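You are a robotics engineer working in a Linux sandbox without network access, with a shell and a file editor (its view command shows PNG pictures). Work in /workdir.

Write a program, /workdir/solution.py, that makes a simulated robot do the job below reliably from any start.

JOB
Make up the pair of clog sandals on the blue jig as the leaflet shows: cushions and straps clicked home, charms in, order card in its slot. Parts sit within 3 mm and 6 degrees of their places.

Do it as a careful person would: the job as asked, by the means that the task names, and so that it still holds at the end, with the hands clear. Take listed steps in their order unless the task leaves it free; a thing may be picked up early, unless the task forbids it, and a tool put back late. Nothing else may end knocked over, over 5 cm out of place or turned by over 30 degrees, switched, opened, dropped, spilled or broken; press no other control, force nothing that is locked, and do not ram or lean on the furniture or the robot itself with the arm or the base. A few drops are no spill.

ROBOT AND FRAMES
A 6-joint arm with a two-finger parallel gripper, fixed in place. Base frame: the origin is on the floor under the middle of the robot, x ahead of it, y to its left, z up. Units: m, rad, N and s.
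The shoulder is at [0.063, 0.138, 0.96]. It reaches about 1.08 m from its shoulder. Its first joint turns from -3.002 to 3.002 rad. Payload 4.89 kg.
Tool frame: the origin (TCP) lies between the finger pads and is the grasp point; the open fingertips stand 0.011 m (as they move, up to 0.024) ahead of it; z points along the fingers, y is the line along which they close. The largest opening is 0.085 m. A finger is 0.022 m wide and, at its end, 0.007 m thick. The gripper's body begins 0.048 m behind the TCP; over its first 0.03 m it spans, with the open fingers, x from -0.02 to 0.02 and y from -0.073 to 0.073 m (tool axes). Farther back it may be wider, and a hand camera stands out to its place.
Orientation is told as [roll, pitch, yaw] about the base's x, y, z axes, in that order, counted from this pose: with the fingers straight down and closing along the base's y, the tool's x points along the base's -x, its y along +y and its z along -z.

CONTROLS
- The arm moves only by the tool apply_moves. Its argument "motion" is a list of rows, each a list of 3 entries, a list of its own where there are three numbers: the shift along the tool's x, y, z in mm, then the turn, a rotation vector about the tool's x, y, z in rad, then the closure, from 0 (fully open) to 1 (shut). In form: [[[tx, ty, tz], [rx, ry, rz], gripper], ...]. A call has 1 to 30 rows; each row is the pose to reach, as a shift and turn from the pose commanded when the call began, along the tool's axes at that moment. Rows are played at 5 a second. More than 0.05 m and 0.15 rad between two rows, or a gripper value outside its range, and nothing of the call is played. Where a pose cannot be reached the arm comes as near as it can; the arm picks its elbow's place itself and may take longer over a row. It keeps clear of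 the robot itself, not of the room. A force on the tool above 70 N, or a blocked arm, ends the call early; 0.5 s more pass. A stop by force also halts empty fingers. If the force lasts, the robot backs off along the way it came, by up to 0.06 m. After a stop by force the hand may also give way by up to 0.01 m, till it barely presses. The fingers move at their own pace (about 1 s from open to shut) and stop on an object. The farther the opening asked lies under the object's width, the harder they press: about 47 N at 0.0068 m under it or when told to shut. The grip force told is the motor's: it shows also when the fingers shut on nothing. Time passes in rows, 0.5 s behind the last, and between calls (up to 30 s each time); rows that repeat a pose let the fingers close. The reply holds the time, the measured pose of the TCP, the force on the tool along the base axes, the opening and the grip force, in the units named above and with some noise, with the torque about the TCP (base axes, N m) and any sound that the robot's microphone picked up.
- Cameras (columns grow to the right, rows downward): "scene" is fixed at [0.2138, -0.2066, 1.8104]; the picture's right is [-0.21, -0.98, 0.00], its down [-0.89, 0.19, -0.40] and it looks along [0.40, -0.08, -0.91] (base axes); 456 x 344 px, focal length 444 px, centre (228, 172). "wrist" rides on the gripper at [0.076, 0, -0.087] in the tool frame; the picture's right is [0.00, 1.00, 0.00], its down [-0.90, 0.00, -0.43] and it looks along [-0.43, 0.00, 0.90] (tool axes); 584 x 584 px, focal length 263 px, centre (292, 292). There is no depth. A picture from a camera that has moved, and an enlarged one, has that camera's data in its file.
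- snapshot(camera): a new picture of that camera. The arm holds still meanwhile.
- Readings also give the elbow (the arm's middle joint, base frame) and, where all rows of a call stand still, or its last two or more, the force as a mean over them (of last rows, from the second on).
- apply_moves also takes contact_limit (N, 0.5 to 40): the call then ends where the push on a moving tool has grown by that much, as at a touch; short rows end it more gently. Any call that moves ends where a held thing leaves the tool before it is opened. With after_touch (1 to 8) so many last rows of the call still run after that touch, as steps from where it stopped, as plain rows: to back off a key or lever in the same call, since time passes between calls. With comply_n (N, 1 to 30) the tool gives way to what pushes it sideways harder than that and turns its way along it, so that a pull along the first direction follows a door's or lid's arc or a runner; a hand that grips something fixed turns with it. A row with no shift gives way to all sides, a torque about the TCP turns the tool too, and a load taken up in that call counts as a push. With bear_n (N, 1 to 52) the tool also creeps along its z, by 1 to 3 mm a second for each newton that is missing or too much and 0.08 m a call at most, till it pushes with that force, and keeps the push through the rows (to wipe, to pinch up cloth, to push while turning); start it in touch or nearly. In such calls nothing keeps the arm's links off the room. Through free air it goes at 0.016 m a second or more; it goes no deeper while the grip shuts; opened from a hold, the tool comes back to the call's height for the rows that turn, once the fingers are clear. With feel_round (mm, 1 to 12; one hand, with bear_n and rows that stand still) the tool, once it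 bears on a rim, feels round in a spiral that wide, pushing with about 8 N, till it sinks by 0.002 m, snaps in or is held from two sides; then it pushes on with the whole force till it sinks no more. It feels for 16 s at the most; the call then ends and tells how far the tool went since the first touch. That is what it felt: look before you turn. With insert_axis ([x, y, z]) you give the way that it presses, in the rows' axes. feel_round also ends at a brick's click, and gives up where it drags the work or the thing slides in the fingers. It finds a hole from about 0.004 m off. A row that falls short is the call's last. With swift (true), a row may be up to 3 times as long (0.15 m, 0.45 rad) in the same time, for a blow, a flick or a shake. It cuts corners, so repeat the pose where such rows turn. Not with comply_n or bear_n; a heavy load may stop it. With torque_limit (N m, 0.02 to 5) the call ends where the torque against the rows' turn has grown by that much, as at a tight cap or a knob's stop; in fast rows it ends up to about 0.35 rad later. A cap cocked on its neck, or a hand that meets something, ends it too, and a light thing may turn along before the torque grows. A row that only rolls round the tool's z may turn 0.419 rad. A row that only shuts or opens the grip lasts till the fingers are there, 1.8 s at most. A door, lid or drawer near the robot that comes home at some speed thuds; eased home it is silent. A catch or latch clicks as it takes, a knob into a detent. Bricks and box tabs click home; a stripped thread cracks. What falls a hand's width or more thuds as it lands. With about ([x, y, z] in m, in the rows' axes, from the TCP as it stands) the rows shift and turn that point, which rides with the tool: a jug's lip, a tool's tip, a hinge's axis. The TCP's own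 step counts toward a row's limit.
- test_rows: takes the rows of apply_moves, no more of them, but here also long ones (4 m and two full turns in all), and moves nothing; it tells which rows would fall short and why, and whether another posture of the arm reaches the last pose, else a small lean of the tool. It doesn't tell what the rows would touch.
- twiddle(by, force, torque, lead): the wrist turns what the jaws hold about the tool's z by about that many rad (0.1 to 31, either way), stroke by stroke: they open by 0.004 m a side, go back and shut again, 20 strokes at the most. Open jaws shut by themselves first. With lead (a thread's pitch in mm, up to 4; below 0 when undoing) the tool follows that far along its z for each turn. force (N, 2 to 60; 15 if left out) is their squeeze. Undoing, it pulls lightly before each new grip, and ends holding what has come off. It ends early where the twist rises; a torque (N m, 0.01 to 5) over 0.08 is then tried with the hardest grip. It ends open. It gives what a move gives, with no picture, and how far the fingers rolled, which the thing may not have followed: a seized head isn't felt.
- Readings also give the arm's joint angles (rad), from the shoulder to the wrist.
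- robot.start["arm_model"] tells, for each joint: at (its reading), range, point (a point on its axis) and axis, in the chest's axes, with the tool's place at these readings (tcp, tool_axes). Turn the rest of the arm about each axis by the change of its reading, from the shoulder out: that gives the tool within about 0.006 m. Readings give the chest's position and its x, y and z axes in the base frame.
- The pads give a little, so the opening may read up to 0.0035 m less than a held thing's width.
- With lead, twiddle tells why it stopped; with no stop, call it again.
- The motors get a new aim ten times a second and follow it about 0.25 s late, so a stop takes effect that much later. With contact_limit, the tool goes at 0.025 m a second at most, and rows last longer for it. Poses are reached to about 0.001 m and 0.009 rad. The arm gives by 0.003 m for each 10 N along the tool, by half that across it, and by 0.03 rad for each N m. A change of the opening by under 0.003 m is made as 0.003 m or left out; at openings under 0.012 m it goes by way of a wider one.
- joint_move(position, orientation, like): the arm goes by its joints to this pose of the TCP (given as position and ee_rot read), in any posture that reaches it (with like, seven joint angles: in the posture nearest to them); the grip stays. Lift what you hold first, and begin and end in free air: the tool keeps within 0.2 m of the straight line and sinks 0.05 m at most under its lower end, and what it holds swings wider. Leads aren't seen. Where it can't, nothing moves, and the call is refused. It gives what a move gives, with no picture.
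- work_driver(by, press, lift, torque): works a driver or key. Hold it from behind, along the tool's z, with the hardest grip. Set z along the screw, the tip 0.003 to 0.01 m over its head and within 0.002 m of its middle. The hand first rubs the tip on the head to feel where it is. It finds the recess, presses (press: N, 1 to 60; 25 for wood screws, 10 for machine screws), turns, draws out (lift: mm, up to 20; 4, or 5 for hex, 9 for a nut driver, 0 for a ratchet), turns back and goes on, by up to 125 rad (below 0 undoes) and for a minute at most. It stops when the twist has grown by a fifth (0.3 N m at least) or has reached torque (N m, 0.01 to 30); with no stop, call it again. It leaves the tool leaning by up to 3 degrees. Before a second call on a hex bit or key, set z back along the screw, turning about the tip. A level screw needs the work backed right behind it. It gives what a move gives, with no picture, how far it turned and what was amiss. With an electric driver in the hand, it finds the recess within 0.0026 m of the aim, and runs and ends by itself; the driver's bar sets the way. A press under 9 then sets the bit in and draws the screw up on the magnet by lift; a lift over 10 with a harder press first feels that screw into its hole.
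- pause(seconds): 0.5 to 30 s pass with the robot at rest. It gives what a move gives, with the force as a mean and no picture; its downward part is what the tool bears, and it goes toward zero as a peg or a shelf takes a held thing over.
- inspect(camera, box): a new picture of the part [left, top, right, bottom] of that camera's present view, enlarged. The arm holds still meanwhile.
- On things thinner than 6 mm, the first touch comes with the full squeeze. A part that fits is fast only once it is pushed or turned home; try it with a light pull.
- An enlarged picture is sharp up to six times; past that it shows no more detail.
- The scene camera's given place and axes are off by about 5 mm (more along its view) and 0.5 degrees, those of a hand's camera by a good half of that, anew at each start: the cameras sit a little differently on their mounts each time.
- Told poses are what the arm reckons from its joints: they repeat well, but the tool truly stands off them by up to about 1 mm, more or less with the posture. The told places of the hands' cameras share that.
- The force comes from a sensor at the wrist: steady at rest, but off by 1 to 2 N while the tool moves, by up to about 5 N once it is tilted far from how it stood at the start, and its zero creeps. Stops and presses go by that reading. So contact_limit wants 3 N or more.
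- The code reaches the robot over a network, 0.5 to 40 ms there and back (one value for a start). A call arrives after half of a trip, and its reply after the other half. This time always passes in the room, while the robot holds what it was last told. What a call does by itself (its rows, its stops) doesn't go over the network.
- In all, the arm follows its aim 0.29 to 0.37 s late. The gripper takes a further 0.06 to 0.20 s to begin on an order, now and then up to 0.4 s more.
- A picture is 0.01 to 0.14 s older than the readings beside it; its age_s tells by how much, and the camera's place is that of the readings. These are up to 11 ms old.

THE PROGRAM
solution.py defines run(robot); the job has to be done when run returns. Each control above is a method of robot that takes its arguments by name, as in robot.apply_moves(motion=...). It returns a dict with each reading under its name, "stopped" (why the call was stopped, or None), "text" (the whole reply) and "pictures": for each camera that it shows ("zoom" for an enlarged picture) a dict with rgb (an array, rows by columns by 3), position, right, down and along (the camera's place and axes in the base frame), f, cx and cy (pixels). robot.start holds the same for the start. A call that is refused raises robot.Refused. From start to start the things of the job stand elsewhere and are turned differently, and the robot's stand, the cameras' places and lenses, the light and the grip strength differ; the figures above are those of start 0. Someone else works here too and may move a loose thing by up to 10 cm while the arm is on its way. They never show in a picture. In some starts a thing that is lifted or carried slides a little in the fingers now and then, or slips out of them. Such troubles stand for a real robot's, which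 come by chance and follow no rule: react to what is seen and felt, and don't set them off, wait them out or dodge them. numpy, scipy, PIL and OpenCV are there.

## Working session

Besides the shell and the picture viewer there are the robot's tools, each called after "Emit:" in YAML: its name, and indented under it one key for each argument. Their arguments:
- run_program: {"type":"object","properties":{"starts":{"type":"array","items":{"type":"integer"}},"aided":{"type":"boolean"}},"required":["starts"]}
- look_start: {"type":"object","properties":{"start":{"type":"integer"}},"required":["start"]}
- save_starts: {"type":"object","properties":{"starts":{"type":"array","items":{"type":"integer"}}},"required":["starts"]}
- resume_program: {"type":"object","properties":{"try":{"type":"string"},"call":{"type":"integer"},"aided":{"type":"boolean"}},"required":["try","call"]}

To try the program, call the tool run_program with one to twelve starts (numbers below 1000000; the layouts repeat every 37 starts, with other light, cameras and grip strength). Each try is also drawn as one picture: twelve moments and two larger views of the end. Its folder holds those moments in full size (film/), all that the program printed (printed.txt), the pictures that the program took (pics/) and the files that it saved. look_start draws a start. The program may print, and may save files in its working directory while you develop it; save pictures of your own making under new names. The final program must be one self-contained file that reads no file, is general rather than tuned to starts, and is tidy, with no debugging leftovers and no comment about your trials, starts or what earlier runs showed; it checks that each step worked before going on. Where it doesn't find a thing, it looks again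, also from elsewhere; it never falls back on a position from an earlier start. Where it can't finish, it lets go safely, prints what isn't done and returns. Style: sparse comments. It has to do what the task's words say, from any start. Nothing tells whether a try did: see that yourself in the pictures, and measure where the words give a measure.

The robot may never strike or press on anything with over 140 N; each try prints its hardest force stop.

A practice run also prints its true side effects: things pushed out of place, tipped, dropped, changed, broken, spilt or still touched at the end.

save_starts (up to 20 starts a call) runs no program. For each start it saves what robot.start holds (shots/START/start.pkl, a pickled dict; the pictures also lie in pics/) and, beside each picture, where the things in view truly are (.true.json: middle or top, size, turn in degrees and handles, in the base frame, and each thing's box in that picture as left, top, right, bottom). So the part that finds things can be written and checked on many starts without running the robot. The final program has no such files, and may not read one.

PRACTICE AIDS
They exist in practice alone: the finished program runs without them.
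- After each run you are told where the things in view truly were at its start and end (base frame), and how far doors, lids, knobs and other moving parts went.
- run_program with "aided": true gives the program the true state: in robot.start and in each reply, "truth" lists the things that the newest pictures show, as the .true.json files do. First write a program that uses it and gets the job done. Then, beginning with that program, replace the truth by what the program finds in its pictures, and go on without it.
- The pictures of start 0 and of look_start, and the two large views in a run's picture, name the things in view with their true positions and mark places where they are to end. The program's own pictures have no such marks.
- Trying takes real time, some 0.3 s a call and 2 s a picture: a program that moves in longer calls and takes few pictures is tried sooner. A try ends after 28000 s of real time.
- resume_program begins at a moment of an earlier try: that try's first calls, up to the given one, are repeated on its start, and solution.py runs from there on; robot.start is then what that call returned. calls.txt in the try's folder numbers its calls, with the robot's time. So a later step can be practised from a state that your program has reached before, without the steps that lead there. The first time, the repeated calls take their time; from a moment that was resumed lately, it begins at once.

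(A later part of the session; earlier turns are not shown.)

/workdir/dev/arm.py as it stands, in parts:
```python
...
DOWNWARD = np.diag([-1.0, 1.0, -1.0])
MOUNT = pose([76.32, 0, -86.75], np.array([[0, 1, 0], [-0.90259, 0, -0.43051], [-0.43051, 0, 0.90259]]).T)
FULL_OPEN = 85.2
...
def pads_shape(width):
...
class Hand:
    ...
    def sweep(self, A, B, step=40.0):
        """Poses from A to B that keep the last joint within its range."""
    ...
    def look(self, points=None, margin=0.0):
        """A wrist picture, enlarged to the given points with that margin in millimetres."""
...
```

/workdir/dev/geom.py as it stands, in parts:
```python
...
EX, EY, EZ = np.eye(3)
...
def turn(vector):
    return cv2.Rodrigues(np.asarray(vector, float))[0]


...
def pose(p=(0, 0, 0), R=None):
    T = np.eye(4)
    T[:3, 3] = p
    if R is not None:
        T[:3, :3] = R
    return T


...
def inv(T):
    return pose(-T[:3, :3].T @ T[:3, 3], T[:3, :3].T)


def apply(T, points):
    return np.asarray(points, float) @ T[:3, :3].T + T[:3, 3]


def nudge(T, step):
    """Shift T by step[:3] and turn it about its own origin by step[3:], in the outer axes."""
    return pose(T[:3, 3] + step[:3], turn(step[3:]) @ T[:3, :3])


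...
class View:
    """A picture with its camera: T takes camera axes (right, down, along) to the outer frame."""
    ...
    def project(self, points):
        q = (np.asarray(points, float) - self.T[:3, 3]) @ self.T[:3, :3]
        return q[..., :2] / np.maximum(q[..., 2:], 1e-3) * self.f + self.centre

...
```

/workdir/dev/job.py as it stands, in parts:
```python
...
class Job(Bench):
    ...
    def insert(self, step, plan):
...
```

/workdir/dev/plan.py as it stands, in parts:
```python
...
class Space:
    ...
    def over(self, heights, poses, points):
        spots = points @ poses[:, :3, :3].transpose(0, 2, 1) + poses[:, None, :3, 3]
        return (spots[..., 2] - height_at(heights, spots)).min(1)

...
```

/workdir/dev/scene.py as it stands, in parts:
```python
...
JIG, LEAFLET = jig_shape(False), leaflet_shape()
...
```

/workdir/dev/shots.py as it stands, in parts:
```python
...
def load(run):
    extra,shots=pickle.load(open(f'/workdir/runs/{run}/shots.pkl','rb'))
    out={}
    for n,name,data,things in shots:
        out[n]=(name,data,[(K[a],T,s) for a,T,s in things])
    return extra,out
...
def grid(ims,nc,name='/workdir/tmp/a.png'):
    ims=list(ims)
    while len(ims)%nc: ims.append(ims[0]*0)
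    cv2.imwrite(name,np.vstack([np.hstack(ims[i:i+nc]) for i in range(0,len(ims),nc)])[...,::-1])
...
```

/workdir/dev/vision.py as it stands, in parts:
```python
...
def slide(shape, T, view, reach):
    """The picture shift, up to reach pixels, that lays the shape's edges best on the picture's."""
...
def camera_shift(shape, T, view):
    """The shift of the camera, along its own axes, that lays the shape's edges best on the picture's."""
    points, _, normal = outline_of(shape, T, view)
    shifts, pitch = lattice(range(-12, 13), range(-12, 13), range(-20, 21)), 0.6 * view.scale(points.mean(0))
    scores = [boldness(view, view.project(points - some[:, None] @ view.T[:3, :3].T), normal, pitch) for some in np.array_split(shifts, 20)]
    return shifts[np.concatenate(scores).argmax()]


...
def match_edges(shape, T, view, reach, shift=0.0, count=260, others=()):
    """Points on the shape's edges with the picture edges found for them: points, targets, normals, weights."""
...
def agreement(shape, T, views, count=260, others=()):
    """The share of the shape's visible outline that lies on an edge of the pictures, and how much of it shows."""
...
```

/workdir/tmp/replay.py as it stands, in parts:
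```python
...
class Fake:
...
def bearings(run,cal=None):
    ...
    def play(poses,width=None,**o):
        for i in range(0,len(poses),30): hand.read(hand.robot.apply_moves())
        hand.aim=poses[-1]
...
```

```bash
cd /workdir; cat dev/geom.py; grep -v "shot\|landed" runs/027_start126/log.txt | sed -n 1,60p | cut -c1-170
```

```text
from copy import copy
import numpy as np
import cv2
from scipy.spatial.transform import Rotation

EX, EY, EZ = np.eye(3)
NEAREST = 30.0


def unit(v):
    v = np.asarray(v, float)
    return v / np.maximum(np.linalg.norm(v, axis=-1, keepdims=True), 1e-12)


def turn(vector):
    return cv2.Rodrigues(np.asarray(vector, float))[0]


def rotvec(R):
    return Rotation.from_matrix(R[:3, :3]).as_rotvec()


def pose(p=(0, 0, 0), R=None):
    T = np.eye(4)
    T[:3, 3] = p
    if R is not None:
        T[:3, :3] = R
    return T


def spin(axis, degrees):
    return pose(R=turn(unit(axis) * np.radians(degrees)))


def inv(T):
    return pose(-T[:3, :3].T @ T[:3, 3], T[:3, :3].T)


def apply(T, points):
    return np.asarray(points, float) @ T[:3, :3].T + T[:3, 3]


def nudge(T, step):
    """Shift T by step[:3] and turn it about its own origin by step[3:], in the outer axes."""
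    return pose(T[:3, 3] + step[:3], turn(step[3:]) @ T[:3, :3])


def offset(A, B):
    """The nudge that takes A to B."""
    return np.r_[B[:3, 3] - A[:3, 3], rotvec(B[:3, :3] @ A[:3, :3].T)]


def angle(a, b):
    return np.degrees(np.arccos(np.clip(np.dot(unit(a), unit(b)), -1, 1)))


def level(outline, z):
    outline = np.asarray(outline, float)
    return np.c_[outline, np.full(len(outline), float(z))]


def circle(r, x=0.0, y=0.0, n=20):
    a = np.arange(n) * 2 * np.pi / n
    return np.c_[x + r * np.cos(a), y + r * np.sin(a)]


def rectangle(x0, x1, y0, y1):
    return np.array([[x0, y0], [x1, y0], [x1, y1], [x0, y1]], float)


def lattice(xs, ys, zs):
    return np.stack(np.meshgrid(xs, ys, zs), -1).reshape(-1, 3).astype(float)


class Shape:
    """A triangle mesh with its edges and the outlines of marks and holes on it."""

    def __init__(self):
        self.triangles, self.paints, self.lines = [], [], []

    def loft(self, rings, paint=0):
        rings = np.array(rings, float)
        m, n = rings.shape[:2]
        V = rings.reshape(-1, 3)
        faces = [[i * n + j, i * n + (j + 1) % n, (i + 1) * n + (j + 1) % n, (i + 1) * n + j]
                 for i in range(m - 1) for j in range(n)]
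        faces += [list(range(n))[::-1], list(range((m - 1) * n, m * n))]
        areas = [np.cross(V[f], np.roll(V[f], -1, 0)).sum(0) for f in faces]
        sign = np.sign(sum(a @ V[f[0]] for a, f in zip(areas, faces)))
        sides = {}
        for f, area in zip(faces, areas):
            f = f if sign > 0 else f[::-1]
            if len(f) == 4:
                self.triangles += [V[f[:3]], V[[f[0], f[2], f[3]]]]
            else:
                self.triangles += [np.array([V[f].mean(0), V[a], V[b]]) for a, b in zip(f, f[1:] + f[:1])]
            for a, b in zip(f, f[1:] + f[:1]):
                sides.setdefault((min(a, b), max(a, b)), []).append(unit(area * sign))
        self.paints += [paint] * (len(self.triangles) - len(self.paints))
        for (a, b), (n1, n2) in sides.items():
            self.lines.append(np.r_[V[a], V[b], n1, n2, n1 @ n2 < 0.6, paint])
        return self

    def box(self, x0, x1, y0, y1, z0, z1, paint=0):
        return self.loft([level(rectangle(x0, x1, y0, y1), z) for z in (z0, z1)], paint)

    def lathe(self, profile, x=0.0, y=0.0, n=20, paint=0):
        return self.loft([level(circle(r, x, y, n), z) for r, z in profile], paint)

    def mark(self, ring, normal=EZ, closed=True):
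        for a, b in list(zip(ring, np.roll(ring, -1, 0)))[:None if closed else -1]:
            self.lines.append(np.r_[a, b, normal, normal, 2, -1])
        return self

    def done(self):
        self.triangles, self.paints = np.array(self.triangles), np.array(self.paints)
        lines = np.array(self.lines)
        self.a, self.b, self.n1, self.n2 = (lines[:, i:i + 3] for i in (0, 3, 6, 9))
        self.crease, self.paint = lines[:, 12].astype(int), lines[:, 13].astype(int)
        t = self.triangles
        self.normals = np.cross(t[:, 1] - t[:, 0], t[:, 2] - t[:, 0])
        self.vertices = np.unique(t.reshape(-1, 3).round(3), axis=0)
        volumes = np.linalg.det(t)
        self.centroid = volumes @ t.sum(1) / (4 * volumes.sum())
        return self

    def dust(self, step):
        """Points all over the surface, about that far apart, the corners among them."""
        points = [self.vertices]
        for t in self.triangles:
            n = int(np.linalg.norm(t - np.roll(t, 1, 0), axis=1).max() / step * 1.5) + 1
            points.append(np.array([(i, j, n - i - j) for i in range(n + 1) for j in range(n + 1 - i)]) / n @ t)
        points = np.concatenate(points)
        return points[np.unique(np.rint(points / step), axis=0, return_index=True)[1]]

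    def hides(self, eye, points, slack=0.4):
        """Which points this shape hides from the eye, all in the shape's frame."""
        front = np.einsum('ij,ij->i', self.normals, eye - self.triangles[:, 0]) > 0
        t, normals = self.triangles[front] - eye, self.normals[front]
        rays = points - eye
        inside = np.ones((len(points), len(t)), bool)
        for i in range(3):
            inside &= rays @ np.cross(t[:, i], t[:, (i + 1) % 3]).T < 0
        i, j = np.nonzero(inside)
        part = np.einsum('ij,ij->i', normals[j], t[j, 0]) / np.einsum('ij,ij->i', normals[j], rays[i])
        hidden = np.zeros(len(points), bool)
        hidden[i[(part > 0) & ((1 - part) * np.linalg.norm(rays[i], axis=1) > slack)]] = True
        return hidden


class View:
    """A picture with its camera: T takes camera axes (right, down, along) to the outer frame."""

    def __init__(self, picture, T):
        self.T, self.rgb = T, np.asarray(picture['rgb'])
        self.f, self.centre = picture['f'], np.array([picture['cx'], picture['cy']]) - 0.5
        self.tone = cv2.GaussianBlur((self.rgb.astype(np.float32) / 255) ** 2, (0, 0), 0.9)
        self.blockers, self.odds = [], None

    def seen_from(self, frame):
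        view = copy(self)
        view.T, view.blockers = inv(frame) @ self.T, [(shape, inv(frame) @ T) for shape, T in self.blockers]
        return view

    def project(self, points):
        q = (np.asarray(points, float) - self.T[:3, 3]) @ self.T[:3, :3]
        return q[..., :2] / np.maximum(q[..., 2:], 1e-3) * self.f + self.centre

    def rays(self, pixels):
        q = (np.asarray(pixels, float) - self.centre) / self.f
        return unit(np.concatenate([q, np.ones_like(q[..., :1])], -1) @ self.T[:3, :3].T)

    def on_plane(self, pixels, z):
        rays = self.rays(pixels)
        return self.T[:3, 3] + rays * ((z - self.T[2, 3]) / np.minimum(rays[..., 2:], -1e-3))

    def contains(self, pixels, border=2):
        size = np.array(self.rgb.shape[1::-1])
        return ((pixels > border) & (pixels < size - 1 - border)).all(-1)

    def scale(self, point):
        """Pixels for each millimetre at that point."""
        return self.f / max((point - self.T[:3, 3]) @ self.T[:3, 2], 1.0)


def sample(image, pixels):
    pixels = pixels.astype(np.float32)
    return cv2.remap(image, pixels[..., 0], pixels[..., 1], cv2.INTER_LINEAR, borderMode=cv2.BORDER_REPLICATE)


def draw(canvas, shape, T, view, corner=(0, 0), zoom=1.0, paint=None):
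    """Paint the shape into the canvas, which shows the picture from that corner on at that zoom."""
    T = inv(view.T) @ T
    triangles = apply(T, shape.triangles)
    front = np.nonzero((np.einsum('ij,ij->i', shape.normals @ T[:3, :3].T, triangles[:, 0]) < 0)
                       & (triangles[..., 2].max(1) > NEAREST))[0]
    front = front[np.argsort(-np.linalg.norm(triangles[front].mean(1), axis=1))]

    def pixels(q):
        flat = (q[..., :2] / np.maximum(q[..., 2:], NEAREST) * view.f + view.centre - corner + 0.5) * zoom - 0.5
        return np.int32(flat * 16)

    cut = (triangles[front, :, 2].min(1) < NEAREST).tolist()
    for i, outline, own, behind in zip(front, pixels(triangles[front]), shape.paints[front].tolist(), cut):
        if behind:
            ring = []
            for a, b in zip(triangles[i], np.roll(triangles[i], -1, 0)):
                ring += [a] if a[2] > NEAREST else []
                ring += [a + (b - a) * (NEAREST - a[2]) / (b[2] - a[2])] if (a[2] > NEAREST) != (b[2] > NEAREST) else []
            outline = pixels(np.array(ring))
        cv2.fillConvexPoly(canvas, outline, own if paint is None else paint, 8, 4)
    return canvas


def edge_points(shape, T, view, count=260, creases=True, others=()):
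    """Visible points on the shape's edges: edge numbers, places along them, and kinds (0 outline, 1 crease, 2 mark)."""
    eye = apply(inv(T), view.T[:3, 3])
    sight = unit(eye - shape.a)
    f1, f2 = (np.einsum('ij,ij->i', n, sight) for n in (shape.n1, shape.n2))
    kind = np.where((f1 > 0) != (f2 > 0), 0, -1)
    kind[(shape.crease == 1) & (f1 > 0.1) & (f2 > 0.1) & creases] = 1
    kind[(shape.crease == 2) & (f1 > 0.25)] = 2
    k = np.nonzero(kind >= 0)[0]
    length = np.linalg.norm(view.project(apply(T, shape.a[k])) - view.project(apply(T, shape.b[k])), axis=1)
    length = np.minimum(length, 1500) * np.array([1, 0.6, 1.5])[kind[k]]
    ends = np.cumsum(length)
    at = (np.arange(count) + 0.5) / count * ends[-1]
    i = np.searchsorted(ends, at)
    part = 1 - (ends[i] - at) / length[i]
    k = k[i]
    points = shape.a[k] + part[:, None] * (shape.b[k] - shape.a[k])
    outer = apply(T, points)
    keep = view.contains(view.project(outer)) & ~shape.hides(eye, points)
    for other, To in [*view.blockers, *others]:
        keep &= ~other.hides(apply(inv(To), view.T[:3, 3]), apply(inv(To), outer))
    return k[keep], part[keep], kind[k[keep]]


def edge_frame(shape, T, view, k, part):
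    """Places, pixels and outward picture normals of edge points."""
    along = shape.b[k] - shape.a[k]
    points = apply(T, shape.a[k] + part[:, None] * along)
    pixels = view.project(points)
    tangent = unit(view.project(points + 0.1 * unit(along) @ T[:3, :3].T) - pixels)
    normal = np.c_[-tangent[:, 1], tangent[:, 0]]
    out = view.project(points + 0.1 * (shape.n1[k] + shape.n2[k]) @ T[:3, :3].T) - pixels
    return points, pixels, normal * np.where((normal * out).sum(1) < 0, -1, 1)[:, None]


def find_edges(view, pixels, normal, reach, paints=None):
    """For each point, how far along its normal the likeliest edge lies, and its contrast."""
    n = int(np.ceil(reach)) + 2
    steps = np.arange(-n, n + 1.0)
    line = pixels[:, None] + steps[:, None] * normal[:, None]
    side = np.c_[-normal[:, 1], normal[:, 0]][:, None] * 1.5
    tone = sum(sample(view.tone, line + s * side) for s in (-1, 0, 1)) / 3
    change = tone[:, 2:] - tone[:, :-2]
    grey = change.mean(2, keepdims=True)
    slope = np.sqrt(grey[..., 0] ** 2 + 2 * ((change - grey) ** 2).sum(2))
    light = (tone[:, 4:] + tone[:, :-4]).mean(2) + 0.03
    left, mid, right = slope[:, :-2], slope[:, 1:-1], slope[:, 2:]
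    steps = steps[2:-2]
    contrast = np.where((mid >= left) & (mid > right), mid / light, 0)
    score = contrast / (contrast + 0.15) * np.exp(-0.7 * (steps / reach) ** 2)
    if paints is not None and view.odds is not None:
        for paint in np.unique(paints[(paints >= 0) & (paints < len(view.odds))]):
            at = np.clip(np.rint(line[paints == paint]), 0, len(view.rgb) - 1).astype(int)
            odds = np.tanh(np.float32(view.odds[paint][at[..., 1], at[..., 0]]) / 2)
            score[paints == paint] *= 1 + 0.35 * (odds[:, :-4] - odds[:, 4:])
    i, j = np.arange(len(pixels)), score.argmax(1)
    bend = np.minimum(left[i, j] - 2 * mid[i, j] + right[i, j], -1e-9)
    return steps[j] + np.clip(0.5 * (left[i, j] - right[i, j]) / bend, -0.5, 0.5), contrast[i, j]
c15 jig [529.9 -253.1 748.0]r[0.0 -0.0 -45.1] 0.93 mount [2.8 0.3 -1.1]r[0.4 -0.2 0.2]
c35 missing [] least (np.float64(0.49), 'daisy')
c35 == left heel tip 1
c37 trace jig 0.70 0.95 moved 1.71 -> [-0.3 1.1] 0.18
c41 examined heel tip 0.67 [-163.5 -292.3 0.0]r[0.1 0.0 -168.7] tilt 0.08 moved [0.4 -1.2 0.1]
c41 plan direct cost 0.11 w 30.00 gap 6.00 short 0.00 slants 7.51 7.50 place [-98.9 57.1 15.0]r[0.0 -0.0 0.2]
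c43 hover 0.94 [-0.6 0.1 -0.1] [-0.0 -0.3 -0.0]
c45 gripped 29.90 of 30.00 force 47.10 [-0.3 -0.3 1.4] None [1.1 0.3 0.3]
c50 in hand 0.82 0.82 [0.4 -0.2 0.1] [0.2 0.4 -0.2]
c52 refit jig 0.31 0.31 [0.7 -0.0] 0.01 -> [0.4 1.1] 0.19
c57    lowered [-0.3 0.1 3.8] short 0 [-0.4 -0.2 0.3] stopped in row 4: the force on the tool changed by as much a
c58    lowered [-0.2 -0.0 3.6] short 0 [-0.2 -0.1 0.2] stopped in row 4: the force on the tool changed by as much a
c61 in hand 0.81 0.81 [0.2 -0.0 -0.1] [0.0 0.3 -0.0]
c63 refit jig 0.29 0.30 [-0.2 0.1] -0.02 -> [-0.5 1.2] 0.16
c70    lowered [-0.4 -0.1 3.9] short 0 [-0.1 0.5 1.0] stopped in row 4: the force on the tool changed by as much a
c71    lowered [-0.3 -0.1 3.7] short 0 [0.6 0.4 -0.0] stopped in row 4: the force on the tool changed by as much a
c72    felt stopped in row 3: it sank and bears again, or is held from two sides; the commanded pose is now the measured one
c72    lowered [-0.1 -2.3 -1.4] short 0 [1.0 -0.5 6.4] stopped in row 3: it sank and bears again, or is held from t
c75 refit heel tip 0.75 0.95 [-0.1 -1.3] -0.72 -> [-99.0 55.8] -0.53
c75 == right heel tip 1
c77 trace jig 0.75 0.94 moved 0.23 -> [-0.2 1.1] 0.13
c81 examined heel tip 0.80 [-172.2 431.8 2.0]r[0.1 0.6 -76.1] tilt 0.56 moved [1.0 -0.2 2.0]
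c81 plan direct cost 0.07 w 30.00 gap 6.00 short 0.00 slants 0.56 0.00 place [-98.6 -55.5 15.0]r[0.0 -0.0 0.2]
c84 hover 0.83 [0.4 -0.2 -0.2] [0.1 0.0 0.6]
c86 gripped 29.90 of 30.00 force 47.00 [0.1 0.2 -0.3] None [0.3 0.1 0.4]
c91 in hand 0.80 0.80 [-0.2 0.0 1.4] [0.1 0.4 0.6]
c93 refit jig 0.70 0.23 [0.7 -0.9] 0.06 -> [0.5 0.2] 0.24
c98    lowered [0.1 -0.1 4.3] short 0 [0.1 0.5 -0.1] stopped in row 4: the force on the tool changed by as much a
c99    lowered [0.1 -0.4 3.9] short 0 [0.8 0.1 0.3] stopped in row 5: the force on the tool changed by as much a
c102 in hand 0.74 0.74 [0.4 0.0 0.1] [-0.2 1.2 2.6]
c104 refit jig 0.68 0.22 [0.1 0.4] 0.05 -> [0.5 0.6] 0.29
c109    lowered [-0.0 -0.1 4.4] short 0 [0.6 0.4 0.2] stopped in row 4: the force on the tool changed by as much a
c110    lowered [-0.1 -0.1 3.7] short 0 [0.5 0.8 0.7] stopped in row 5: the force on the tool changed by as much a
c111    felt stopped in row 3: it sank and bears again, or is held from two sides; the commanded pose is now the measured one
c111    lowered [-1.1 -2.0 -1.0] short 0 [0.7 0.1 6.6] stopped in row 3: it sank and bears again, or is held from t
c114 refit heel tip 0.75 0.95 [-1.0 -0.1] 0.70 -> [-98.7 -56.3] 0.99
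c114 == left heel 1
c116 trace jig 0.73 0.92 moved 1.55 -> [-0.4 1.1] 0.14
c120 examined heel 0.72 [27.1 292.8 0.9]r[1.2 0.8 -89.2] tilt 1.27 moved [1.2 -0.3 0.7]
c120 plan direct cost 0.38 w 54.80 gap 6.00 short 0.00 slants 1.27 0.00 place [-99.9 56.5 23.0]r[0.0 -0.0 -0.7]
c122 hover 0.92 [0.3 -0.4 -0.2] [0.1 0.1 0.6]
c124 gripped 55.60 of 54.80 force 39.40 [-0.0 -0.1 0.3] None [0.1 -0.1 -0.2]
c128 in hand 0.38 0.90 [-4.4 -0.1 1.7] [0.3 -3.6 0.2]
c130 in hand 0.89 0.89 [0.1 -0.0 -0.1] [0.1 0.1 0.1]
c131 refit heel tip 0.82 0.29 [0.4 -1.0] 0.04 -> [-99.4 55.5] -0.65
c134    lowered [0.4 -0.1 -0.9] short 0 [0.1 0.2 -0.0] stopped in row 22: the force on the tool changed by as much 
c137 refit heel 0.75 0.92 [-0.2 0.2] 0.14 -> [-99.6 55.6] -0.51
c138 refit heel tip 0.81 0.40 [-0.1 -0.2] 0.29 -> [-99.5 55.3] -0.36
c138 == right heel 1
c140 trace jig 0.75 0.90 moved 0.26 -> [-0.4 1.1] 0.20
c144 examined heel 0.84 [-39.0 -304.7 0.8]r[0.2 0.5 0.3] tilt 0.50 moved [-0.5 -1.5 -1.1]
c144 plan direct cost 0.35 w 54.80 gap 6.00 short 0.00 slants 0.50 0.00 place [-99.8 -55.5 23.0]r[0.0 -0.0 0.8]
c146 hover 0.94 [-0.0 -0.2 -0.2] [0.1 0.2 -0.2]
c148 gripped 55.90 of 54.80 force 40.40 [0.2 -0.3 0.6] None [0.6 0.5 0.2]
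c152 in hand 0.28 0.90 [-4.7 -0.1 1.8] [0.1 -3.2 -0.3]
c154 in hand 0.88 0.88 [-0.1 -0.0 0.1] [0.0 -0.2 -0.0]
c155 refit heel tip 0.80 0.29 [0.8 -1.1] 0.07 -> [-99.1 -56.7] 0.92
c160    lowered [0.3 -0.8 -0.9] short 0 [0.1 -0.9 0.1] stopped in row 22: the force on the tool changed by as much 
c163 refit heel 0.83 0.92 [-0.2 -0.2] 0.63 -> [-99.3 -56.8] 1.54
c164 refit heel tip 0.80 0.38 [0.1 -0.3] -0.32 -> [-98.9 -56.9] 0.59
```

```bash
cd /workdir; cat tmp/replay.py; ls runs/027_start126/pics | head -30; head -20 runs/027_start126/text.txt | cut -c1-260
```

```text
import sys,re,json,glob,pickle; sys.path.insert(0,'/workdir/dev')
from shots import *
import survey
from PIL import Image
def pic(p):
    d=json.load(open(p)); d['rgb']=np.array(Image.open(p[:-5]+'.png').convert('RGB')); return d
class Fake:
    Refused=ValueError
    def __init__(s,run):
        d=f'/workdir/runs/{run}'
        ps=sorted(glob.glob(d+'/pics/*.json')); ps=[p for p in ps if 'true' not in p]
        s.pics=iter(ps[2:]); s.lines=iter([l for l in open(d+'/text.txt') if 'apply_moves' in l[:20]])
        st=pickle.load(open(glob.glob('/workdir/shots/0/start.pkl')[0],'rb'))
        s.start=dict(st); s.start['pictures']=dict(scene=pic(ps[0]),wrist=pic(ps[1]))
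    def apply_moves(s,**k):
        l=next(s.lines); g=lambda n: json.loads(re.search(n+r': (\[.*?\]|[\d.]+)',l).group(1))
        return dict(position=g('position'),ee_rot=g('ee_rot'),ft_force=g('ft_force'),grip_width=g('grip_width'),text='',stopped=None)
    def snapshot(s,**k): return dict(pictures=dict(wrist=pic(next(s.pics))))
    def inspect(s,**k): return dict(pictures=dict(zoom=pic(next(s.pics))))
def bearings(run,cal=None):
    hand=Hand(Fake(run))
    def play(poses,width=None,**o):
        for i in range(0,len(poses),30): hand.read(hand.robot.apply_moves())
        hand.aim=poses[-1]
    hand.play=play
    jig=find_jig(hand); hand.set_frame(jig)
    jig,m=(cal or survey.calibrate)(hand); hand.set_frame(jig)
    return hand,m
if __name__=='__main__':
    for run in sys.argv[1:]:
        hand,m=bearings(run); e=inv(MOUNT)@hand.mount
        print(run,inv(hand.base)[:3,3].round(1),round(m,3),e[:3,3].round(1),np.degrees(rotvec(e)).round(2),survey.calibrate.first,open(f"/workdir/runs/{run}/log.txt").readline().split("]",2)[2].strip())
000_scene.json
000_scene.png
000_wrist.json
000_wrist.png
002_wrist.json
002_wrist.png
004_zoom.json
004_zoom.png
005_zoom.json
005_zoom.png
008_zoom.json
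008_zoom.png
010_zoom.json
010_zoom.png
012_zoom.json
012_zoom.png
015_zoom.json
015_zoom.png
018_zoom.json
018_zoom.png
020_wrist.json
020_wrist.png
023_wrist.json
023_wrist.png
025_zoom.json
025_zoom.png
027_zoom.json
027_zoom.png
030_zoom.json
030_zoom.png
c1 apply_moves {} 8 time_s: 2.3 | position: [0.524, -0.2483, 1.0897] | ee_rot: [0.0, -0.005, -0.747] | ft_force: [0.6, 0.0, -0.3] | moment: [-0.01, 0.09, 0.01] | grip_width: 0.0853 | grasp_force: 0.1 | 
c2 snapshot {'camera': 'wrist'} 0 taken
c3 apply_moves {} 6 time_s: 4.2 | position: [0.5457, -0.2687, 0.8957] | ee_rot: [0.002, 0.0, -0.779] | ft_force: [0.4, 0.1, -0.2] | moment: [-0.05, 0.05, -0.01] | grip_width: 0.0853 | grasp_force: 0.0 | 
c4 inspect {'camera': 'wrist', 'box': [197, 224, 384, 411]} 0 3.12 times; it has an f, cx and cy of its own
c5 inspect {'camera': 'wrist', 'box': [117, 215, 467, 565]} 0 1.67 times; it has an f, cx and cy of its own
c6 apply_moves {} 5 time_s: 5.9 | position: [0.6663, -0.2042, 0.8761] | ee_rot: [0.002, -0.002, -0.779] | ft_force: [-0.6, -0.3, -0.3] | moment: [0.03, -0.08, -0.01] | grip_width: 0.0853 | grasp_force: 0.1 | 
c7 inspect {'camera': 'wrist', 'box': [6, 170, 241, 405]} 0 2.48 times; it has an f, cx and cy of its own
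c8 apply_moves {} 8 time_s: 8.2 | position: [0.4835, -0.3901, 0.8758] | ee_rot: [0.002, 0.0, -0.776] | ft_force: [0.0, 0.3, -0.1] | moment: [-0.04, 0.01, -0.01] | grip_width: 0.0853 | grasp_force: 0.1 | 
c9 inspect {'camera': 'wrist', 'box': [340, 170, 574, 404]} 0 2.50 times; it has an f, cx and cy of its own
c10 apply_moves {} 6 time_s: 10.0 | position: [0.6533, -0.3735, 0.9356] | ee_rot: [0.002, 0.0, -0.778] | ft_force: [-0.1, -0.3, -0.4] | moment: [0.03, -0.03, -0.02] | grip_width: 0.0853 | grasp_force: 0.1 | 
c11 inspect {'camera': 'wrist', 'box': [183, 38, 396, 251]} 0 2.74 times; it has an f, cx and cy of its own
c12 apply_moves {} 12 time_s: 13.1 | position: [0.5751, -0.2967, 0.8764] | ee_rot: [-0.004, -0.002, 0.62] | ft_force: [0.4, 0.4, 0.0] | moment: [-0.07, 0.05, -0.02] | grip_width: 0.0853 | grasp_force: 0.1 | 
c13 inspect {'camera': 'wrist', 'box': [139, 145, 357, 363]} 0 2.68 times; it has an f, cx and cy of its own
c14 apply_moves {} 23 time_s: 18.3 | position: [0.5751, -0.2969, 0.8761] | ee_rot: [-0.002, 0.002, -2.175] | ft_force: [-0.1, -0.1, 0.1] | moment: [-0.01, -0.03, -0.02] | grip_width: 0.0853 | grasp_force: 0.0 | 
c15 inspect {'camera': 'wrist', 'box': [226, 149, 443, 366]} 0 2.69 times; it has an f, cx and cy of its own
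c16 apply_moves {} 18 time_s: 23.3 | position: [0.5302, -0.2529, 1.048] | ee_rot: [0.0, -0.803, -0.786] | ft_force: [2.1, -2.1, 2.2] | moment: [0.38, 0.41, -0.02] | grip_width: 0.0853 | grasp_force: 0.1 | 
c17 snapshot {'camera': 'wrist'} 0 taken
c18 apply_moves {} 8 time_s: 25.6 | position: [0.5839, -0.3061, 1.0383] | ee_rot: [0.0, -0.003, -0.787] | ft_force: [-0.1, 0.1, -0.1] | moment: [-0.01, -0.02, -0.01] | grip_width: 0.0853 | grasp_force: 0.0 | 
c19 snapshot {'camera': 'wrist'} 0 taken
c20 apply_moves {} 9 time_s: 28.1 | position: [0.7095, -0.0417, 1.05] | ee_rot: [-0.002, 0.0, -0.261] | ft_force: [-0.5, -0.3, -0.2] | moment: [0.03, -0.09, -0.02] | grip_width: 0.0853 | grasp_force: 0.1 | 
```

```bash
cd /workdir; cat > tmp/c1.py <<'E'
import sys; sys.path.insert(0,'/workdir/tmp')
from replay import *
def cal(hand):
    marks, views = np.array([[20, -75, 15], [20, 75, 15], [150, -75, 15], [150, 75, 15]]), []
    for x, y, z, yaw in ((20, 0, 150, 0), (60, 130, 130, 0), (60, -130, 130, 0), (170, 0, 190, 0),
                         (60, 0, 130, 80), (60, 0, 130, -80)):
        T = pose([x, y, z], turn(EZ * np.radians(yaw)) @ DOWNWARD)
        hand.play(hand.sweep(hand.aim, T) + [T])
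        views.append(hand.look(marks, 8))
        if len(views) == 1:
            pads = pads_shape(FULL_OPEN)
            fingers = hand.look(apply(hand.T, pads.vertices), 6)
            fingers.blockers = fingers.blockers[1:]
    print('told errors'); print(np.array([v.told_error*[1,1,1,57.3,57.3,57.3] for v in views]).round(2))
    hand.told_error = np.mean([view.told_error for view in views], 0)
    tools = [nudge(view.tool, -hand.told_error) for view in [fingers] + views]
    for view, tool in zip([fingers] + views, tools):
        view.blockers = [(shape, tool) for shape, _ in view.blockers]
    shapes = [pads] + [JIG] * len(views)
    def arrange(x):
        for view, tool in zip([fingers] + views, tools):
            view.T = tool @ MOUNT @ pose(x[:3], turn(x[3:6] / 100))
        return [tools[0]] + [pose(x[6:9], turn(EZ * x[9] / 100))] * len(views)
    def misfit(x):
        out = []
        for i, (view, T, (points, targets, normal, weight)) in enumerate(zip([fingers] + views, arrange(x), matches)):
            error = ((view.project(apply(T, points)) - targets) * normal).sum(1)
            out.append(error * np.sqrt(weight) * (1.0 if i == 0 else 0.5))
        return np.concatenate(out + [x * 0.1])
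    x = np.zeros(10)
    x[:3] = camera_shift(pads, arrange(x)[0], fingers)
    print(x.round(2))
    for reach in (None, 6, 4, 3, 3)+(3,)*int(sys.argv[2]):
        matches = []
        for view, shape, T in zip([fingers] + views, shapes, arrange(x)):
            shift = slide(shape, T, view, 40) if reach is None and shape is JIG else 0.0
            points, *rest = match_edges(shape, T, view, reach or 8, shift, 500)
            matches.append((apply(inv(T), points), *rest))
        x = least_squares(misfit, x, loss='soft_l1' if reach is None else 'cauchy', f_scale=0.5).x
        print(reach,x.round(2),[round(agreement(s,T,[v])[0],2) for v,s,T in zip([fingers]+views,shapes,arrange(x))])
    hand.mount = MOUNT @ pose(x[:3], turn(x[3:6] / 100))
    grip, jig = arrange(x)[:2]
    grid([over(v,[(s,T)],440) for v,s,T in zip([fingers]+views,shapes,arrange(x))],4)
    return jig,0
bearings(sys.argv[1],cal)
E
OMP_NUM_THREADS=1 python3 tmp/c1.py 027_start124 0; OMP_NUM_THREADS=1 python3 tmp/c1.py 027_start126 4
```

```text
told errors
[[ 0.68  0.38 -0.75  0.02 -0.1  -0.01]
 [ 0.85  0.56 -1.   -0.03 -0.01 -0.06]
 [ 0.3   0.46 -0.88 -0.03 -0.02 -0.05]
 [ 0.47  0.75 -0.8   0.06  0.03 -0.02]
 [ 0.88  0.41 -0.81 -0.02 -0.06 -0.02]
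 [ 0.42  0.55 -0.71  0.08 -0.06  0.06]]
[-2.  1.  1.  0.  0.  0.  0.  0.  0.  0.]
None [-2.24  0.72  0.23 -0.18  0.02 -0.01  0.14 -3.06  1.74  0.04] [np.float64(0.98), np.float64(0.92), np.float64(0.77), np.float64(0.76), np.float64(0.84), np.float64(0.85), np.float64(0.75)]
6 [-2.26  0.67  0.21 -0.21  0.04 -0.01  0.12 -3.04  1.83  0.  ] [np.float64(0.98), np.float64(0.92), np.float64(0.77), np.float64(0.77), np.float64(0.82), np.float64(0.87), np.float64(0.76)]
4 [-2.27  0.65  0.2  -0.22  0.04 -0.01  0.12 -3.05  1.83  0.01] [np.float64(0.98), np.float64(0.93), np.float64(0.76), np.float64(0.77), np.float64(0.82), np.float64(0.87), np.float64(0.76)]
3 [-2.27  0.65  0.2  -0.22  0.04 -0.01  0.12 -3.04  1.84  0.01] [np.float64(0.98), np.float64(0.93), np.float64(0.76), np.float64(0.77), np.float64(0.82), np.float64(0.87), np.float64(0.76)]
3 [-2.27  0.65  0.2  -0.22  0.04 -0.01  0.12 -3.04  1.84  0.01] [np.float64(0.98), np.float64(0.93), np.float64(0.76), np.float64(0.77), np.float64(0.82), np.float64(0.87), np.float64(0.76)]
told errors
[[-0.34 -0.14 -0.89 -0.   -0.04 -0.02]
 [-0.47 -0.25 -0.66  0.01 -0.03 -0.01]
 [-0.82 -0.15 -0.88 -0.03 -0.05 -0.11]
 [-0.73 -0.37 -0.66  0.01 -0.06 -0.05]
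 [-0.44 -0.42 -0.9   0.    0.01 -0.06]
 [-0.81 -0.4  -1.02 -0.05 -0.08  0.01]]
[ 2. -1.  0.  0.  0.  0.  0.  0.  0.  0.]
None [ 2.92  0.35 -1.07  0.74 -0.48  0.42 -2.85  0.29  2.04 -0.7 ] [np.float64(0.93), np.float64(0.76), np.float64(0.5), np.float64(0.57), np.float64(0.68), np.float64(0.73), np.float64(0.67)]
6 [ 2.81  0.36 -1.13  0.76 -0.4   0.41 -2.89  0.35  2.07 -0.76] [np.float64(0.93), np.float64(0.73), np.float64(0.5), np.float64(0.55), np.float64(0.68), np.float64(0.79), np.float64(0.75)]
4 [ 2.79  0.34 -1.14  0.75 -0.39  0.41 -2.91  0.35  2.13 -0.79] [np.float64(0.93), np.float64(0.71), np.float64(0.5), np.float64(0.56), np.float64(0.69), np.float64(0.8), np.float64(0.76)]
3 [ 2.78  0.34 -1.14  0.75 -0.38  0.4  -2.9   0.34  2.12 -0.78] [np.float64(0.93), np.float64(0.71), np.float64(0.5), np.float64(0.55), np.float64(0.69), np.float64(0.8), np.float64(0.77)]
3 [ 2.76  0.34 -1.14  0.76 -0.37  0.4  -2.9   0.33  2.09 -0.77] [np.float64(0.93), np.float64(0.71), np.float64(0.5), np.float64(0.55), np.float64(0.69), np.float64(0.8), np.float64(0.77)]
3 [ 2.76  0.34 -1.14  0.76 -0.36  0.4  -2.9   0.33  2.1  -0.77] [np.float64(0.93), np.float64(0.71), np.float64(0.5), np.float64(0.55), np.float64(0.69), np.float64(0.8), np.float64(0.78)]
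3 [ 2.76  0.34 -1.14  0.76 -0.36  0.4  -2.9   0.33  2.1  -0.78] [np.float64(0.93), np.float64(0.7), np.float64(0.5), np.float64(0.55), np.float64(0.69), np.float64(0.8), np.float64(0.78)]
3 [ 2.76  0.34 -1.14  0.76 -0.36  0.4  -2.9   0.33  2.1  -0.78] [np.float64(0.93), np.float64(0.7), np.float64(0.5), np.float64(0.55), np.float64(0.69), np.float64(0.8), np.float64(0.78)]
3 [ 2.76  0.34 -1.14  0.76 -0.36  0.4  -2.9   0.33  2.1  -0.78] [np.float64(0.93), np.float64(0.7), np.float64(0.5), np.float64(0.55), np.float64(0.69), np.float64(0.8), np.float64(0.78)]
```

View /workdir/tmp/a.png

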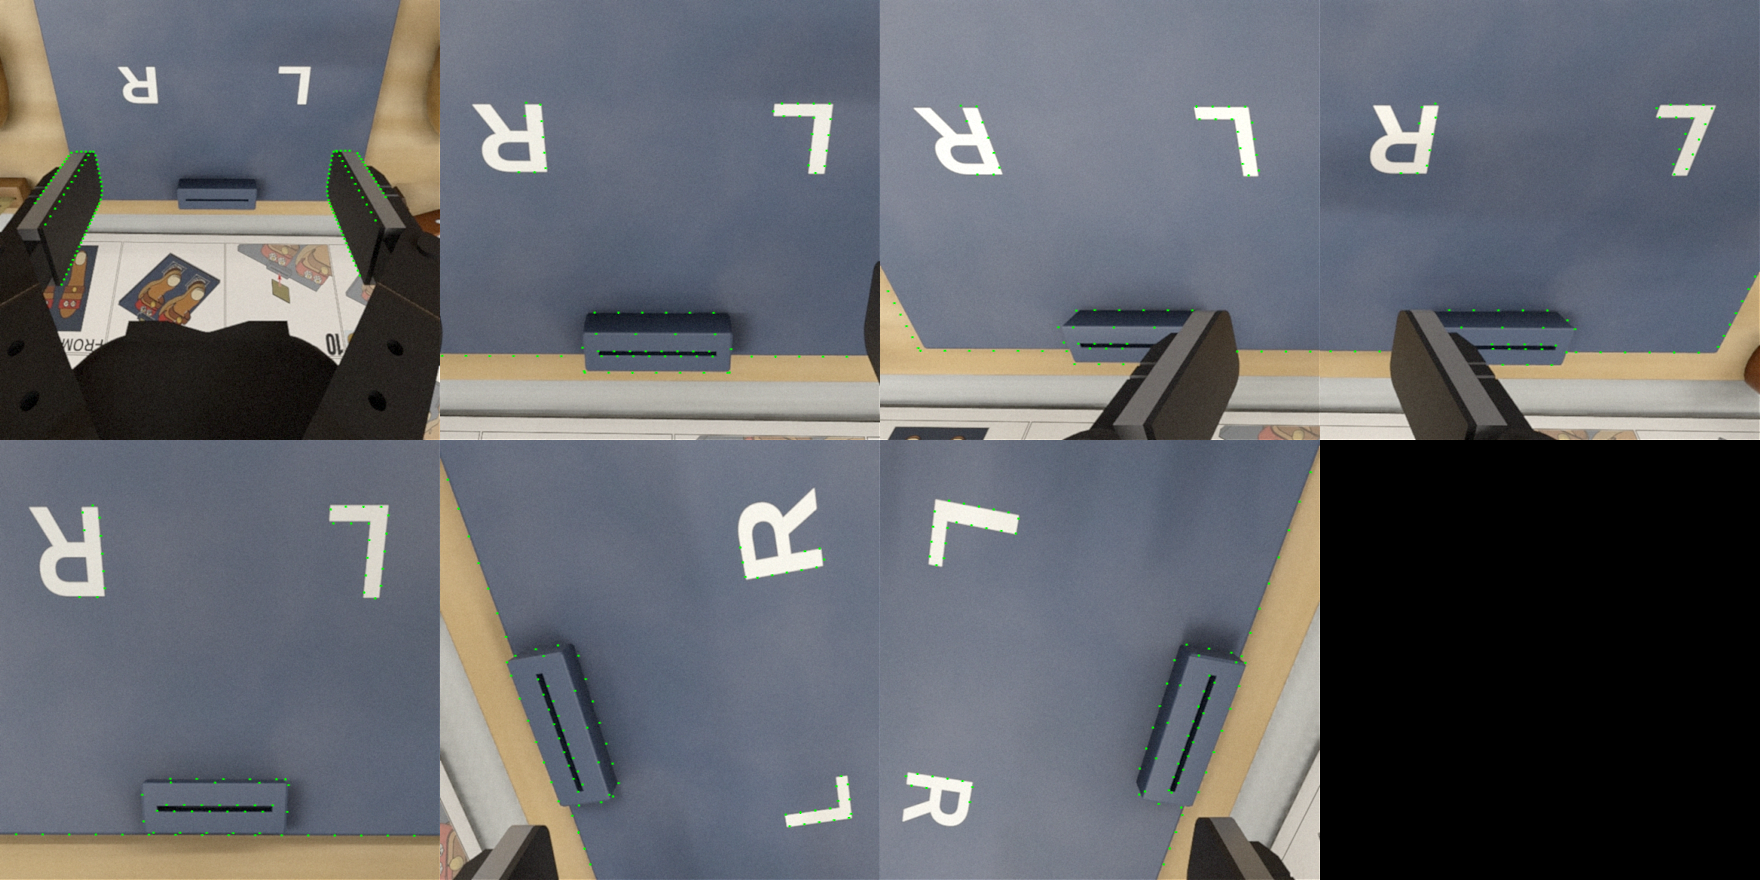

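```bash
cd /workdir; cat > tmp/c2.py <<'E'
import sys; sys.path.insert(0,'/workdir/tmp')
from replay import *
np.set_printoptions(suppress=True,linewidth=200)
def cal(hand):
    marks, views = np.array([[20, -75, 15], [20, 75, 15], [150, -75, 15], [150, 75, 15]]), []
    for x, y, z, yaw in ((20, 0, 150, 0), (60, 130, 130, 0), (60, -130, 130, 0), (170, 0, 190, 0),
                         (60, 0, 130, 80), (60, 0, 130, -80)):
        T = pose([x, y, z], turn(EZ * np.radians(yaw)) @ DOWNWARD)
        hand.play(hand.sweep(hand.aim, T) + [T])
        views.append(hand.look(marks, 8))
        if len(views) == 1:
            pads = pads_shape(FULL_OPEN)
            fingers = hand.look(apply(hand.T, pads.vertices), 6)
            fingers.blockers = fingers.blockers[1:]
    hand.told_error = np.mean([view.told_error for view in views], 0)
    tools = [nudge(view.tool, -hand.told_error) for view in [fingers] + views]
    for view, tool in zip([fingers] + views, tools):
        view.blockers = [(shape, tool) for shape, _ in view.blockers]
    shapes = [pads] + [JIG] * len(views)
    allv=[fingers]+views
    f0=[v.f for v in allv]
    K=[0.]
    def project(self,points):
        q = (np.asarray(points, float) - self.T[:3, 3]) @ self.T[:3, :3]
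        u=q[..., :2] / np.maximum(q[..., 2:], 1e-3)
        return u*(1+K[0]*np.minimum((u*u).sum(-1,keepdims=True),3)) * self.f + self.centre
    old=View.project; View.project=project
    for mode,free in (('base',[]),('f',[10]),('k1',[11]),('f+k1',[10,11]),('tilt',[12,13]),('f+tilt',[10,12,13])):
      idx=list(range(10))+free
      def full(y):
        x=np.zeros(14); x[idx]=y; return x
      def arrange(y):
        x=full(y); K[0]=x[11]/100
        for view, tool,f in zip(allv, tools,f0):
            view.T = tool @ MOUNT @ pose(x[:3], turn(x[3:6] / 100)); view.f=f*(1+x[10]/100)
        return [tools[0]] + [pose(x[6:9], turn([x[12]/100,x[13]/100, x[9] / 100]))] * len(views)
      def misfit(x):
        out = []
        for i, (view, T, (points, targets, normal, weight)) in enumerate(zip(allv, arrange(x), matches)):
            error = ((view.project(apply(T, points)) - targets) * normal).sum(1)
            out.append(error * np.sqrt(weight) * (1.0 if i == 0 else 0.5))
        return np.concatenate(out + [x * 0.1])
      x = np.zeros(len(idx))
      x[:3] = camera_shift(pads, arrange(x)[0], fingers)
      for reach in (None, 6, 6,4, 3, 3):
        matches = []
        for view, shape, T in zip(allv, shapes, arrange(x)):
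            shift = slide(shape, T, view, 40) if reach is None and shape is JIG else 0.0
            points, *rest = match_edges(shape, T, view, reach or 8, shift, 500)
            matches.append((apply(inv(T), points), *rest))
        r = least_squares(misfit, x, loss='soft_l1' if reach is None else 'cauchy', f_scale=0.5); x=r.x
      print('%7s'%mode,'%.0f'%r.cost,full(x).round(2),np.array([agreement(s,T,[v])[0] for v,s,T in zip(allv,shapes,arrange(x))]).round(2))
    View.project=old
    return np.eye(4),0
for r in sys.argv[1:]:
    print(r); bearings(r,cal)
E
OMP_NUM_THREADS=1 python3 tmp/c2.py 027_start124 027_start126 027_start123 026_start113 026_start115
```

```text
027_start124
   base 62 [-2.27  0.65  0.2  -0.22  0.04 -0.01  0.12 -3.04  1.84  0.01  0.    0.    0.    0.  ] [0.98 0.93 0.76 0.77 0.82 0.87 0.76]
      f 53 [-2.26  0.47  1.06 -0.36  0.04 -0.01  0.06 -3.06  2.48 -0.02 -0.69  0.    0.    0.  ] [0.98 0.91 0.8  0.87 0.85 0.85 0.78]
     k1 57 [-2.23  0.63  0.29 -0.24  0.02  0.    0.09 -3.06  2.02  0.01  0.   -0.35  0.    0.  ] [0.98 0.91 0.87 0.81 0.79 0.86 0.77]
   f+k1 49 [-2.2   0.44  1.24 -0.41 -0.01  0.01 -0.   -3.07  2.81 -0.02 -0.77 -0.31  0.    0.  ] [0.98 0.93 0.91 0.87 0.82 0.84 0.78]
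   tilt 50 [-2.3   0.67  0.21 -0.2   0.06 -0.01  0.17 -3.13  2.25  0.19  0.    0.    0.27  0.6 ] [0.98 0.92 0.87 0.79 0.86 0.84 0.81]
 f+tilt 49 [-2.29  0.65  0.34 -0.23  0.06 -0.01  0.15 -3.13  2.32  0.17 -0.11  0.    0.25  0.55] [0.98 0.92 0.86 0.8  0.86 0.84 0.81]
027_start126
   base 95 [ 2.77  0.34 -1.14  0.76 -0.37  0.4  -2.9   0.33  2.09 -0.78  0.    0.    0.    0.  ] [0.93 0.71 0.5  0.55 0.69 0.8  0.78]
      f 93 [ 2.77 -0.    0.15  0.46 -0.39  0.38 -3.01  0.37  3.35 -0.82 -1.07  0.    0.    0.  ] [0.92 0.85 0.5  0.6  0.7  0.75 0.7 ]
     k1 93 [ 2.74  0.32 -1.25  0.75 -0.35  0.4  -2.86  0.37  1.98 -0.78  0.    0.44  0.    0.  ] [0.93 0.72 0.42 0.64 0.72 0.76 0.74]
   f+k1 89 [ 2.73  0.07 -0.14  0.53 -0.36  0.38 -2.96  0.4   3.01 -0.8  -0.93  0.45  0.    0.  ] [0.92 0.83 0.42 0.81 0.71 0.71 0.71]
   tilt 70 [ 2.65  0.3  -1.11  0.71 -0.28  0.38 -2.75  0.19  2.84 -0.22  0.    0.    1.26  1.12] [0.93 0.83 0.86 0.57 0.74 0.85 0.85]
 f+tilt 69 [ 2.65  0.22 -0.73  0.65 -0.29  0.38 -2.78  0.2   2.99 -0.25 -0.31  0.    1.24  0.95] [0.93 0.83 0.85 0.6  0.75 0.84 0.86]
027_start123
   base 65 [ 0.66 -1.58  2.11  0.14 -0.43 -0.18 -1.99 -1.31 -1.44 -0.04  0.    0.    0.    0.  ] [0.97 0.9  0.74 0.74 0.8  0.79 0.85]
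      f 58 [ 0.67 -1.77  3.1  -0.03 -0.43 -0.17 -2.06 -1.26 -0.66 -0.06 -0.81  0.    0.    0.  ] [0.97 0.86 0.78 0.84 0.8  0.81 0.85]
     k1 62 [ 0.69 -1.58  2.2   0.12 -0.45 -0.17 -2.03 -1.31 -1.28 -0.03  0.   -0.3   0.    0.  ] [0.97 0.89 0.85 0.75 0.77 0.8  0.85]
   f+k1 55 [ 0.71 -1.78  3.17 -0.04 -0.46 -0.16 -2.13 -1.25 -0.46 -0.07 -0.81 -0.23  0.    0.  ] [0.97 0.88 0.85 0.86 0.79 0.84 0.86]
   tilt 54 [ 0.62 -1.55  2.12  0.15 -0.4  -0.19 -1.95 -1.35 -0.92  0.12  0.    0.    0.24  0.67] [0.97 0.87 0.85 0.81 0.8  0.82 0.87]
 f+tilt 54 [ 0.63 -1.62  2.44  0.1  -0.41 -0.18 -1.98 -1.32 -0.75  0.08 -0.26  0.    0.19  0.57] [0.97 0.86 0.84 0.83 0.81 0.82 0.87]
026_start113
   base 69 [-0.42 -3.06 -1.65 -0.22 -0.19  0.07 -3.17 -2.01  1.78 -0.1   0.    0.    0.    0.  ] [0.97 0.84 0.75 0.72 0.75 0.82 0.86]
      f 57 [-0.48 -3.33 -0.29 -0.45 -0.15  0.06 -3.23 -2.    2.74 -0.1  -1.07  0.    0.    0.  ] [0.97 0.85 0.86 0.82 0.81 0.77 0.82]
     k1 67 [-0.45 -3.09 -1.56 -0.26 -0.16  0.07 -3.24 -2.    1.99 -0.14  0.   -0.29  0.    0.  ] [0.97 0.84 0.82 0.77 0.69 0.83 0.87]
   f+k1 56 [-0.49 -3.33 -0.25 -0.46 -0.14  0.06 -3.29 -2.    2.91 -0.11 -1.06 -0.17  0.    0.  ] [0.97 0.88 0.89 0.84 0.8  0.79 0.83]
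   tilt 54 [-0.5  -3.03 -1.64 -0.2  -0.14  0.05 -3.13 -2.05  2.51 -0.07  0.    0.    0.02  0.91] [0.98 0.86 0.87 0.84 0.82 0.83 0.84]
 f+tilt 53 [-0.5  -3.13 -1.1  -0.29 -0.14  0.05 -3.18 -2.05  2.75 -0.08 -0.43  0.    0.01  0.72] [0.97 0.86 0.87 0.86 0.81 0.82 0.83]
026_start115
   base 70 [-0.65 -1.88  2.34  0.02  0.47 -0.12 -0.8   0.74 -1.    0.39  0.    0.    0.    0.  ] [0.9  0.86 0.78 0.76 0.79 0.83 0.79]
      f 60 [-0.62 -2.11  3.55 -0.18  0.45 -0.11 -0.87  0.73 -0.09  0.39 -1.    0.    0.    0.  ] [0.91 0.88 0.85 0.88 0.82 0.81 0.8 ]
     k1 66 [-0.62 -1.88  2.42  0.01  0.45 -0.11 -0.85  0.73 -0.83  0.39  0.   -0.31  0.    0.  ] [0.9  0.83 0.88 0.79 0.77 0.84 0.81]
   f+k1 56 [-0.59 -2.12  3.59 -0.2   0.43 -0.1  -0.92  0.74  0.1   0.36 -0.97 -0.22  0.    0.  ] [0.91 0.89 0.9  0.9  0.81 0.84 0.81]
   tilt 58 [-0.68 -1.84  2.35  0.04  0.49 -0.13 -0.75  0.67 -0.43  0.53  0.    0.    0.15  0.78] [0.9  0.87 0.86 0.85 0.81 0.85 0.83]
 f+tilt 56 [-0.66 -1.95  2.9  -0.05  0.48 -0.12 -0.81  0.68 -0.16  0.49 -0.46  0.    0.12  0.56] [0.9  0.87 0.87 0.87 0.81 0.84 0.84]
```

```bash
cd /workdir; for r in 027_start126 027_start124 027_start123 026_start113 026_start115; do echo $r; for f in $(ls runs/$r/pics/*.json | grep -v true | sed -n 3,12p); do python3 -c "
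import json,sys; d=json.load(open('$f')); print(d.get('age_s'),end=' ')"; done; echo; done; cat runs/027_start126/pics/008_zoom.json; echo; head -20 runs/027_start126/calls.txt; ls runs/027_start126/pics | grep true | head -3; python3 - <<'E'
import json,glob
for f in glob.glob('/workdir/shots/15/pics/*.true.json')+glob.glob('/workdir/shots/15/*.true.json'):
    d=json.load(open(f)); 
    for t in (d if isinstance(d,list) else d['things']):
        if 'jig' in t['name']: print(t)
E
```

```text
027_start126
0.096 0.094 0.101 0.101 0.093 0.084 0.113 0.094 0.084 0.113 
027_start124
0.024 0.052 0.039 0.037 0.045 0.043 0.049 0.044 0.055 0.042 
027_start123
0.049 0.04 0.037 0.03 0.024 0.041 0.045 0.039 0.04 0.037 
026_start113
0.086 0.098 0.092 0.087 0.093 0.098 0.115 0.11 0.109 0.094 
026_start115
0.037 0.024 0.021 0.044 0.037 0.027 0.033 0.014 0.028 0.044 
{"position": [0.6112, -0.1504, 0.962], "right": [0.7027, 0.7115, 0.0022], "down": [0.6408, -0.6342, 0.4327], "along": [0.3093, -0.3027, -0.9015], "f": 654.3, "cx": 710.7, "cy": 303.2, "age_s": 0.101}
1 2.3 s apply_moves
2 2.3 s snapshot
3 4.2 s apply_moves
4 4.2 s inspect
5 4.2 s inspect
6 5.9 s apply_moves
7 5.9 s inspect
8 8.2 s apply_moves
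9 8.2 s inspect
10 10.0 s apply_moves
11 10.0 s inspect
12 13.1 s apply_moves
13 13.1 s inspect
14 18.3 s apply_moves
15 18.3 s inspect
16 23.3 s apply_moves
17 23.3 s snapshot
18 25.6 s apply_moves
19 25.6 s snapshot
20 28.1 s apply_moves
```

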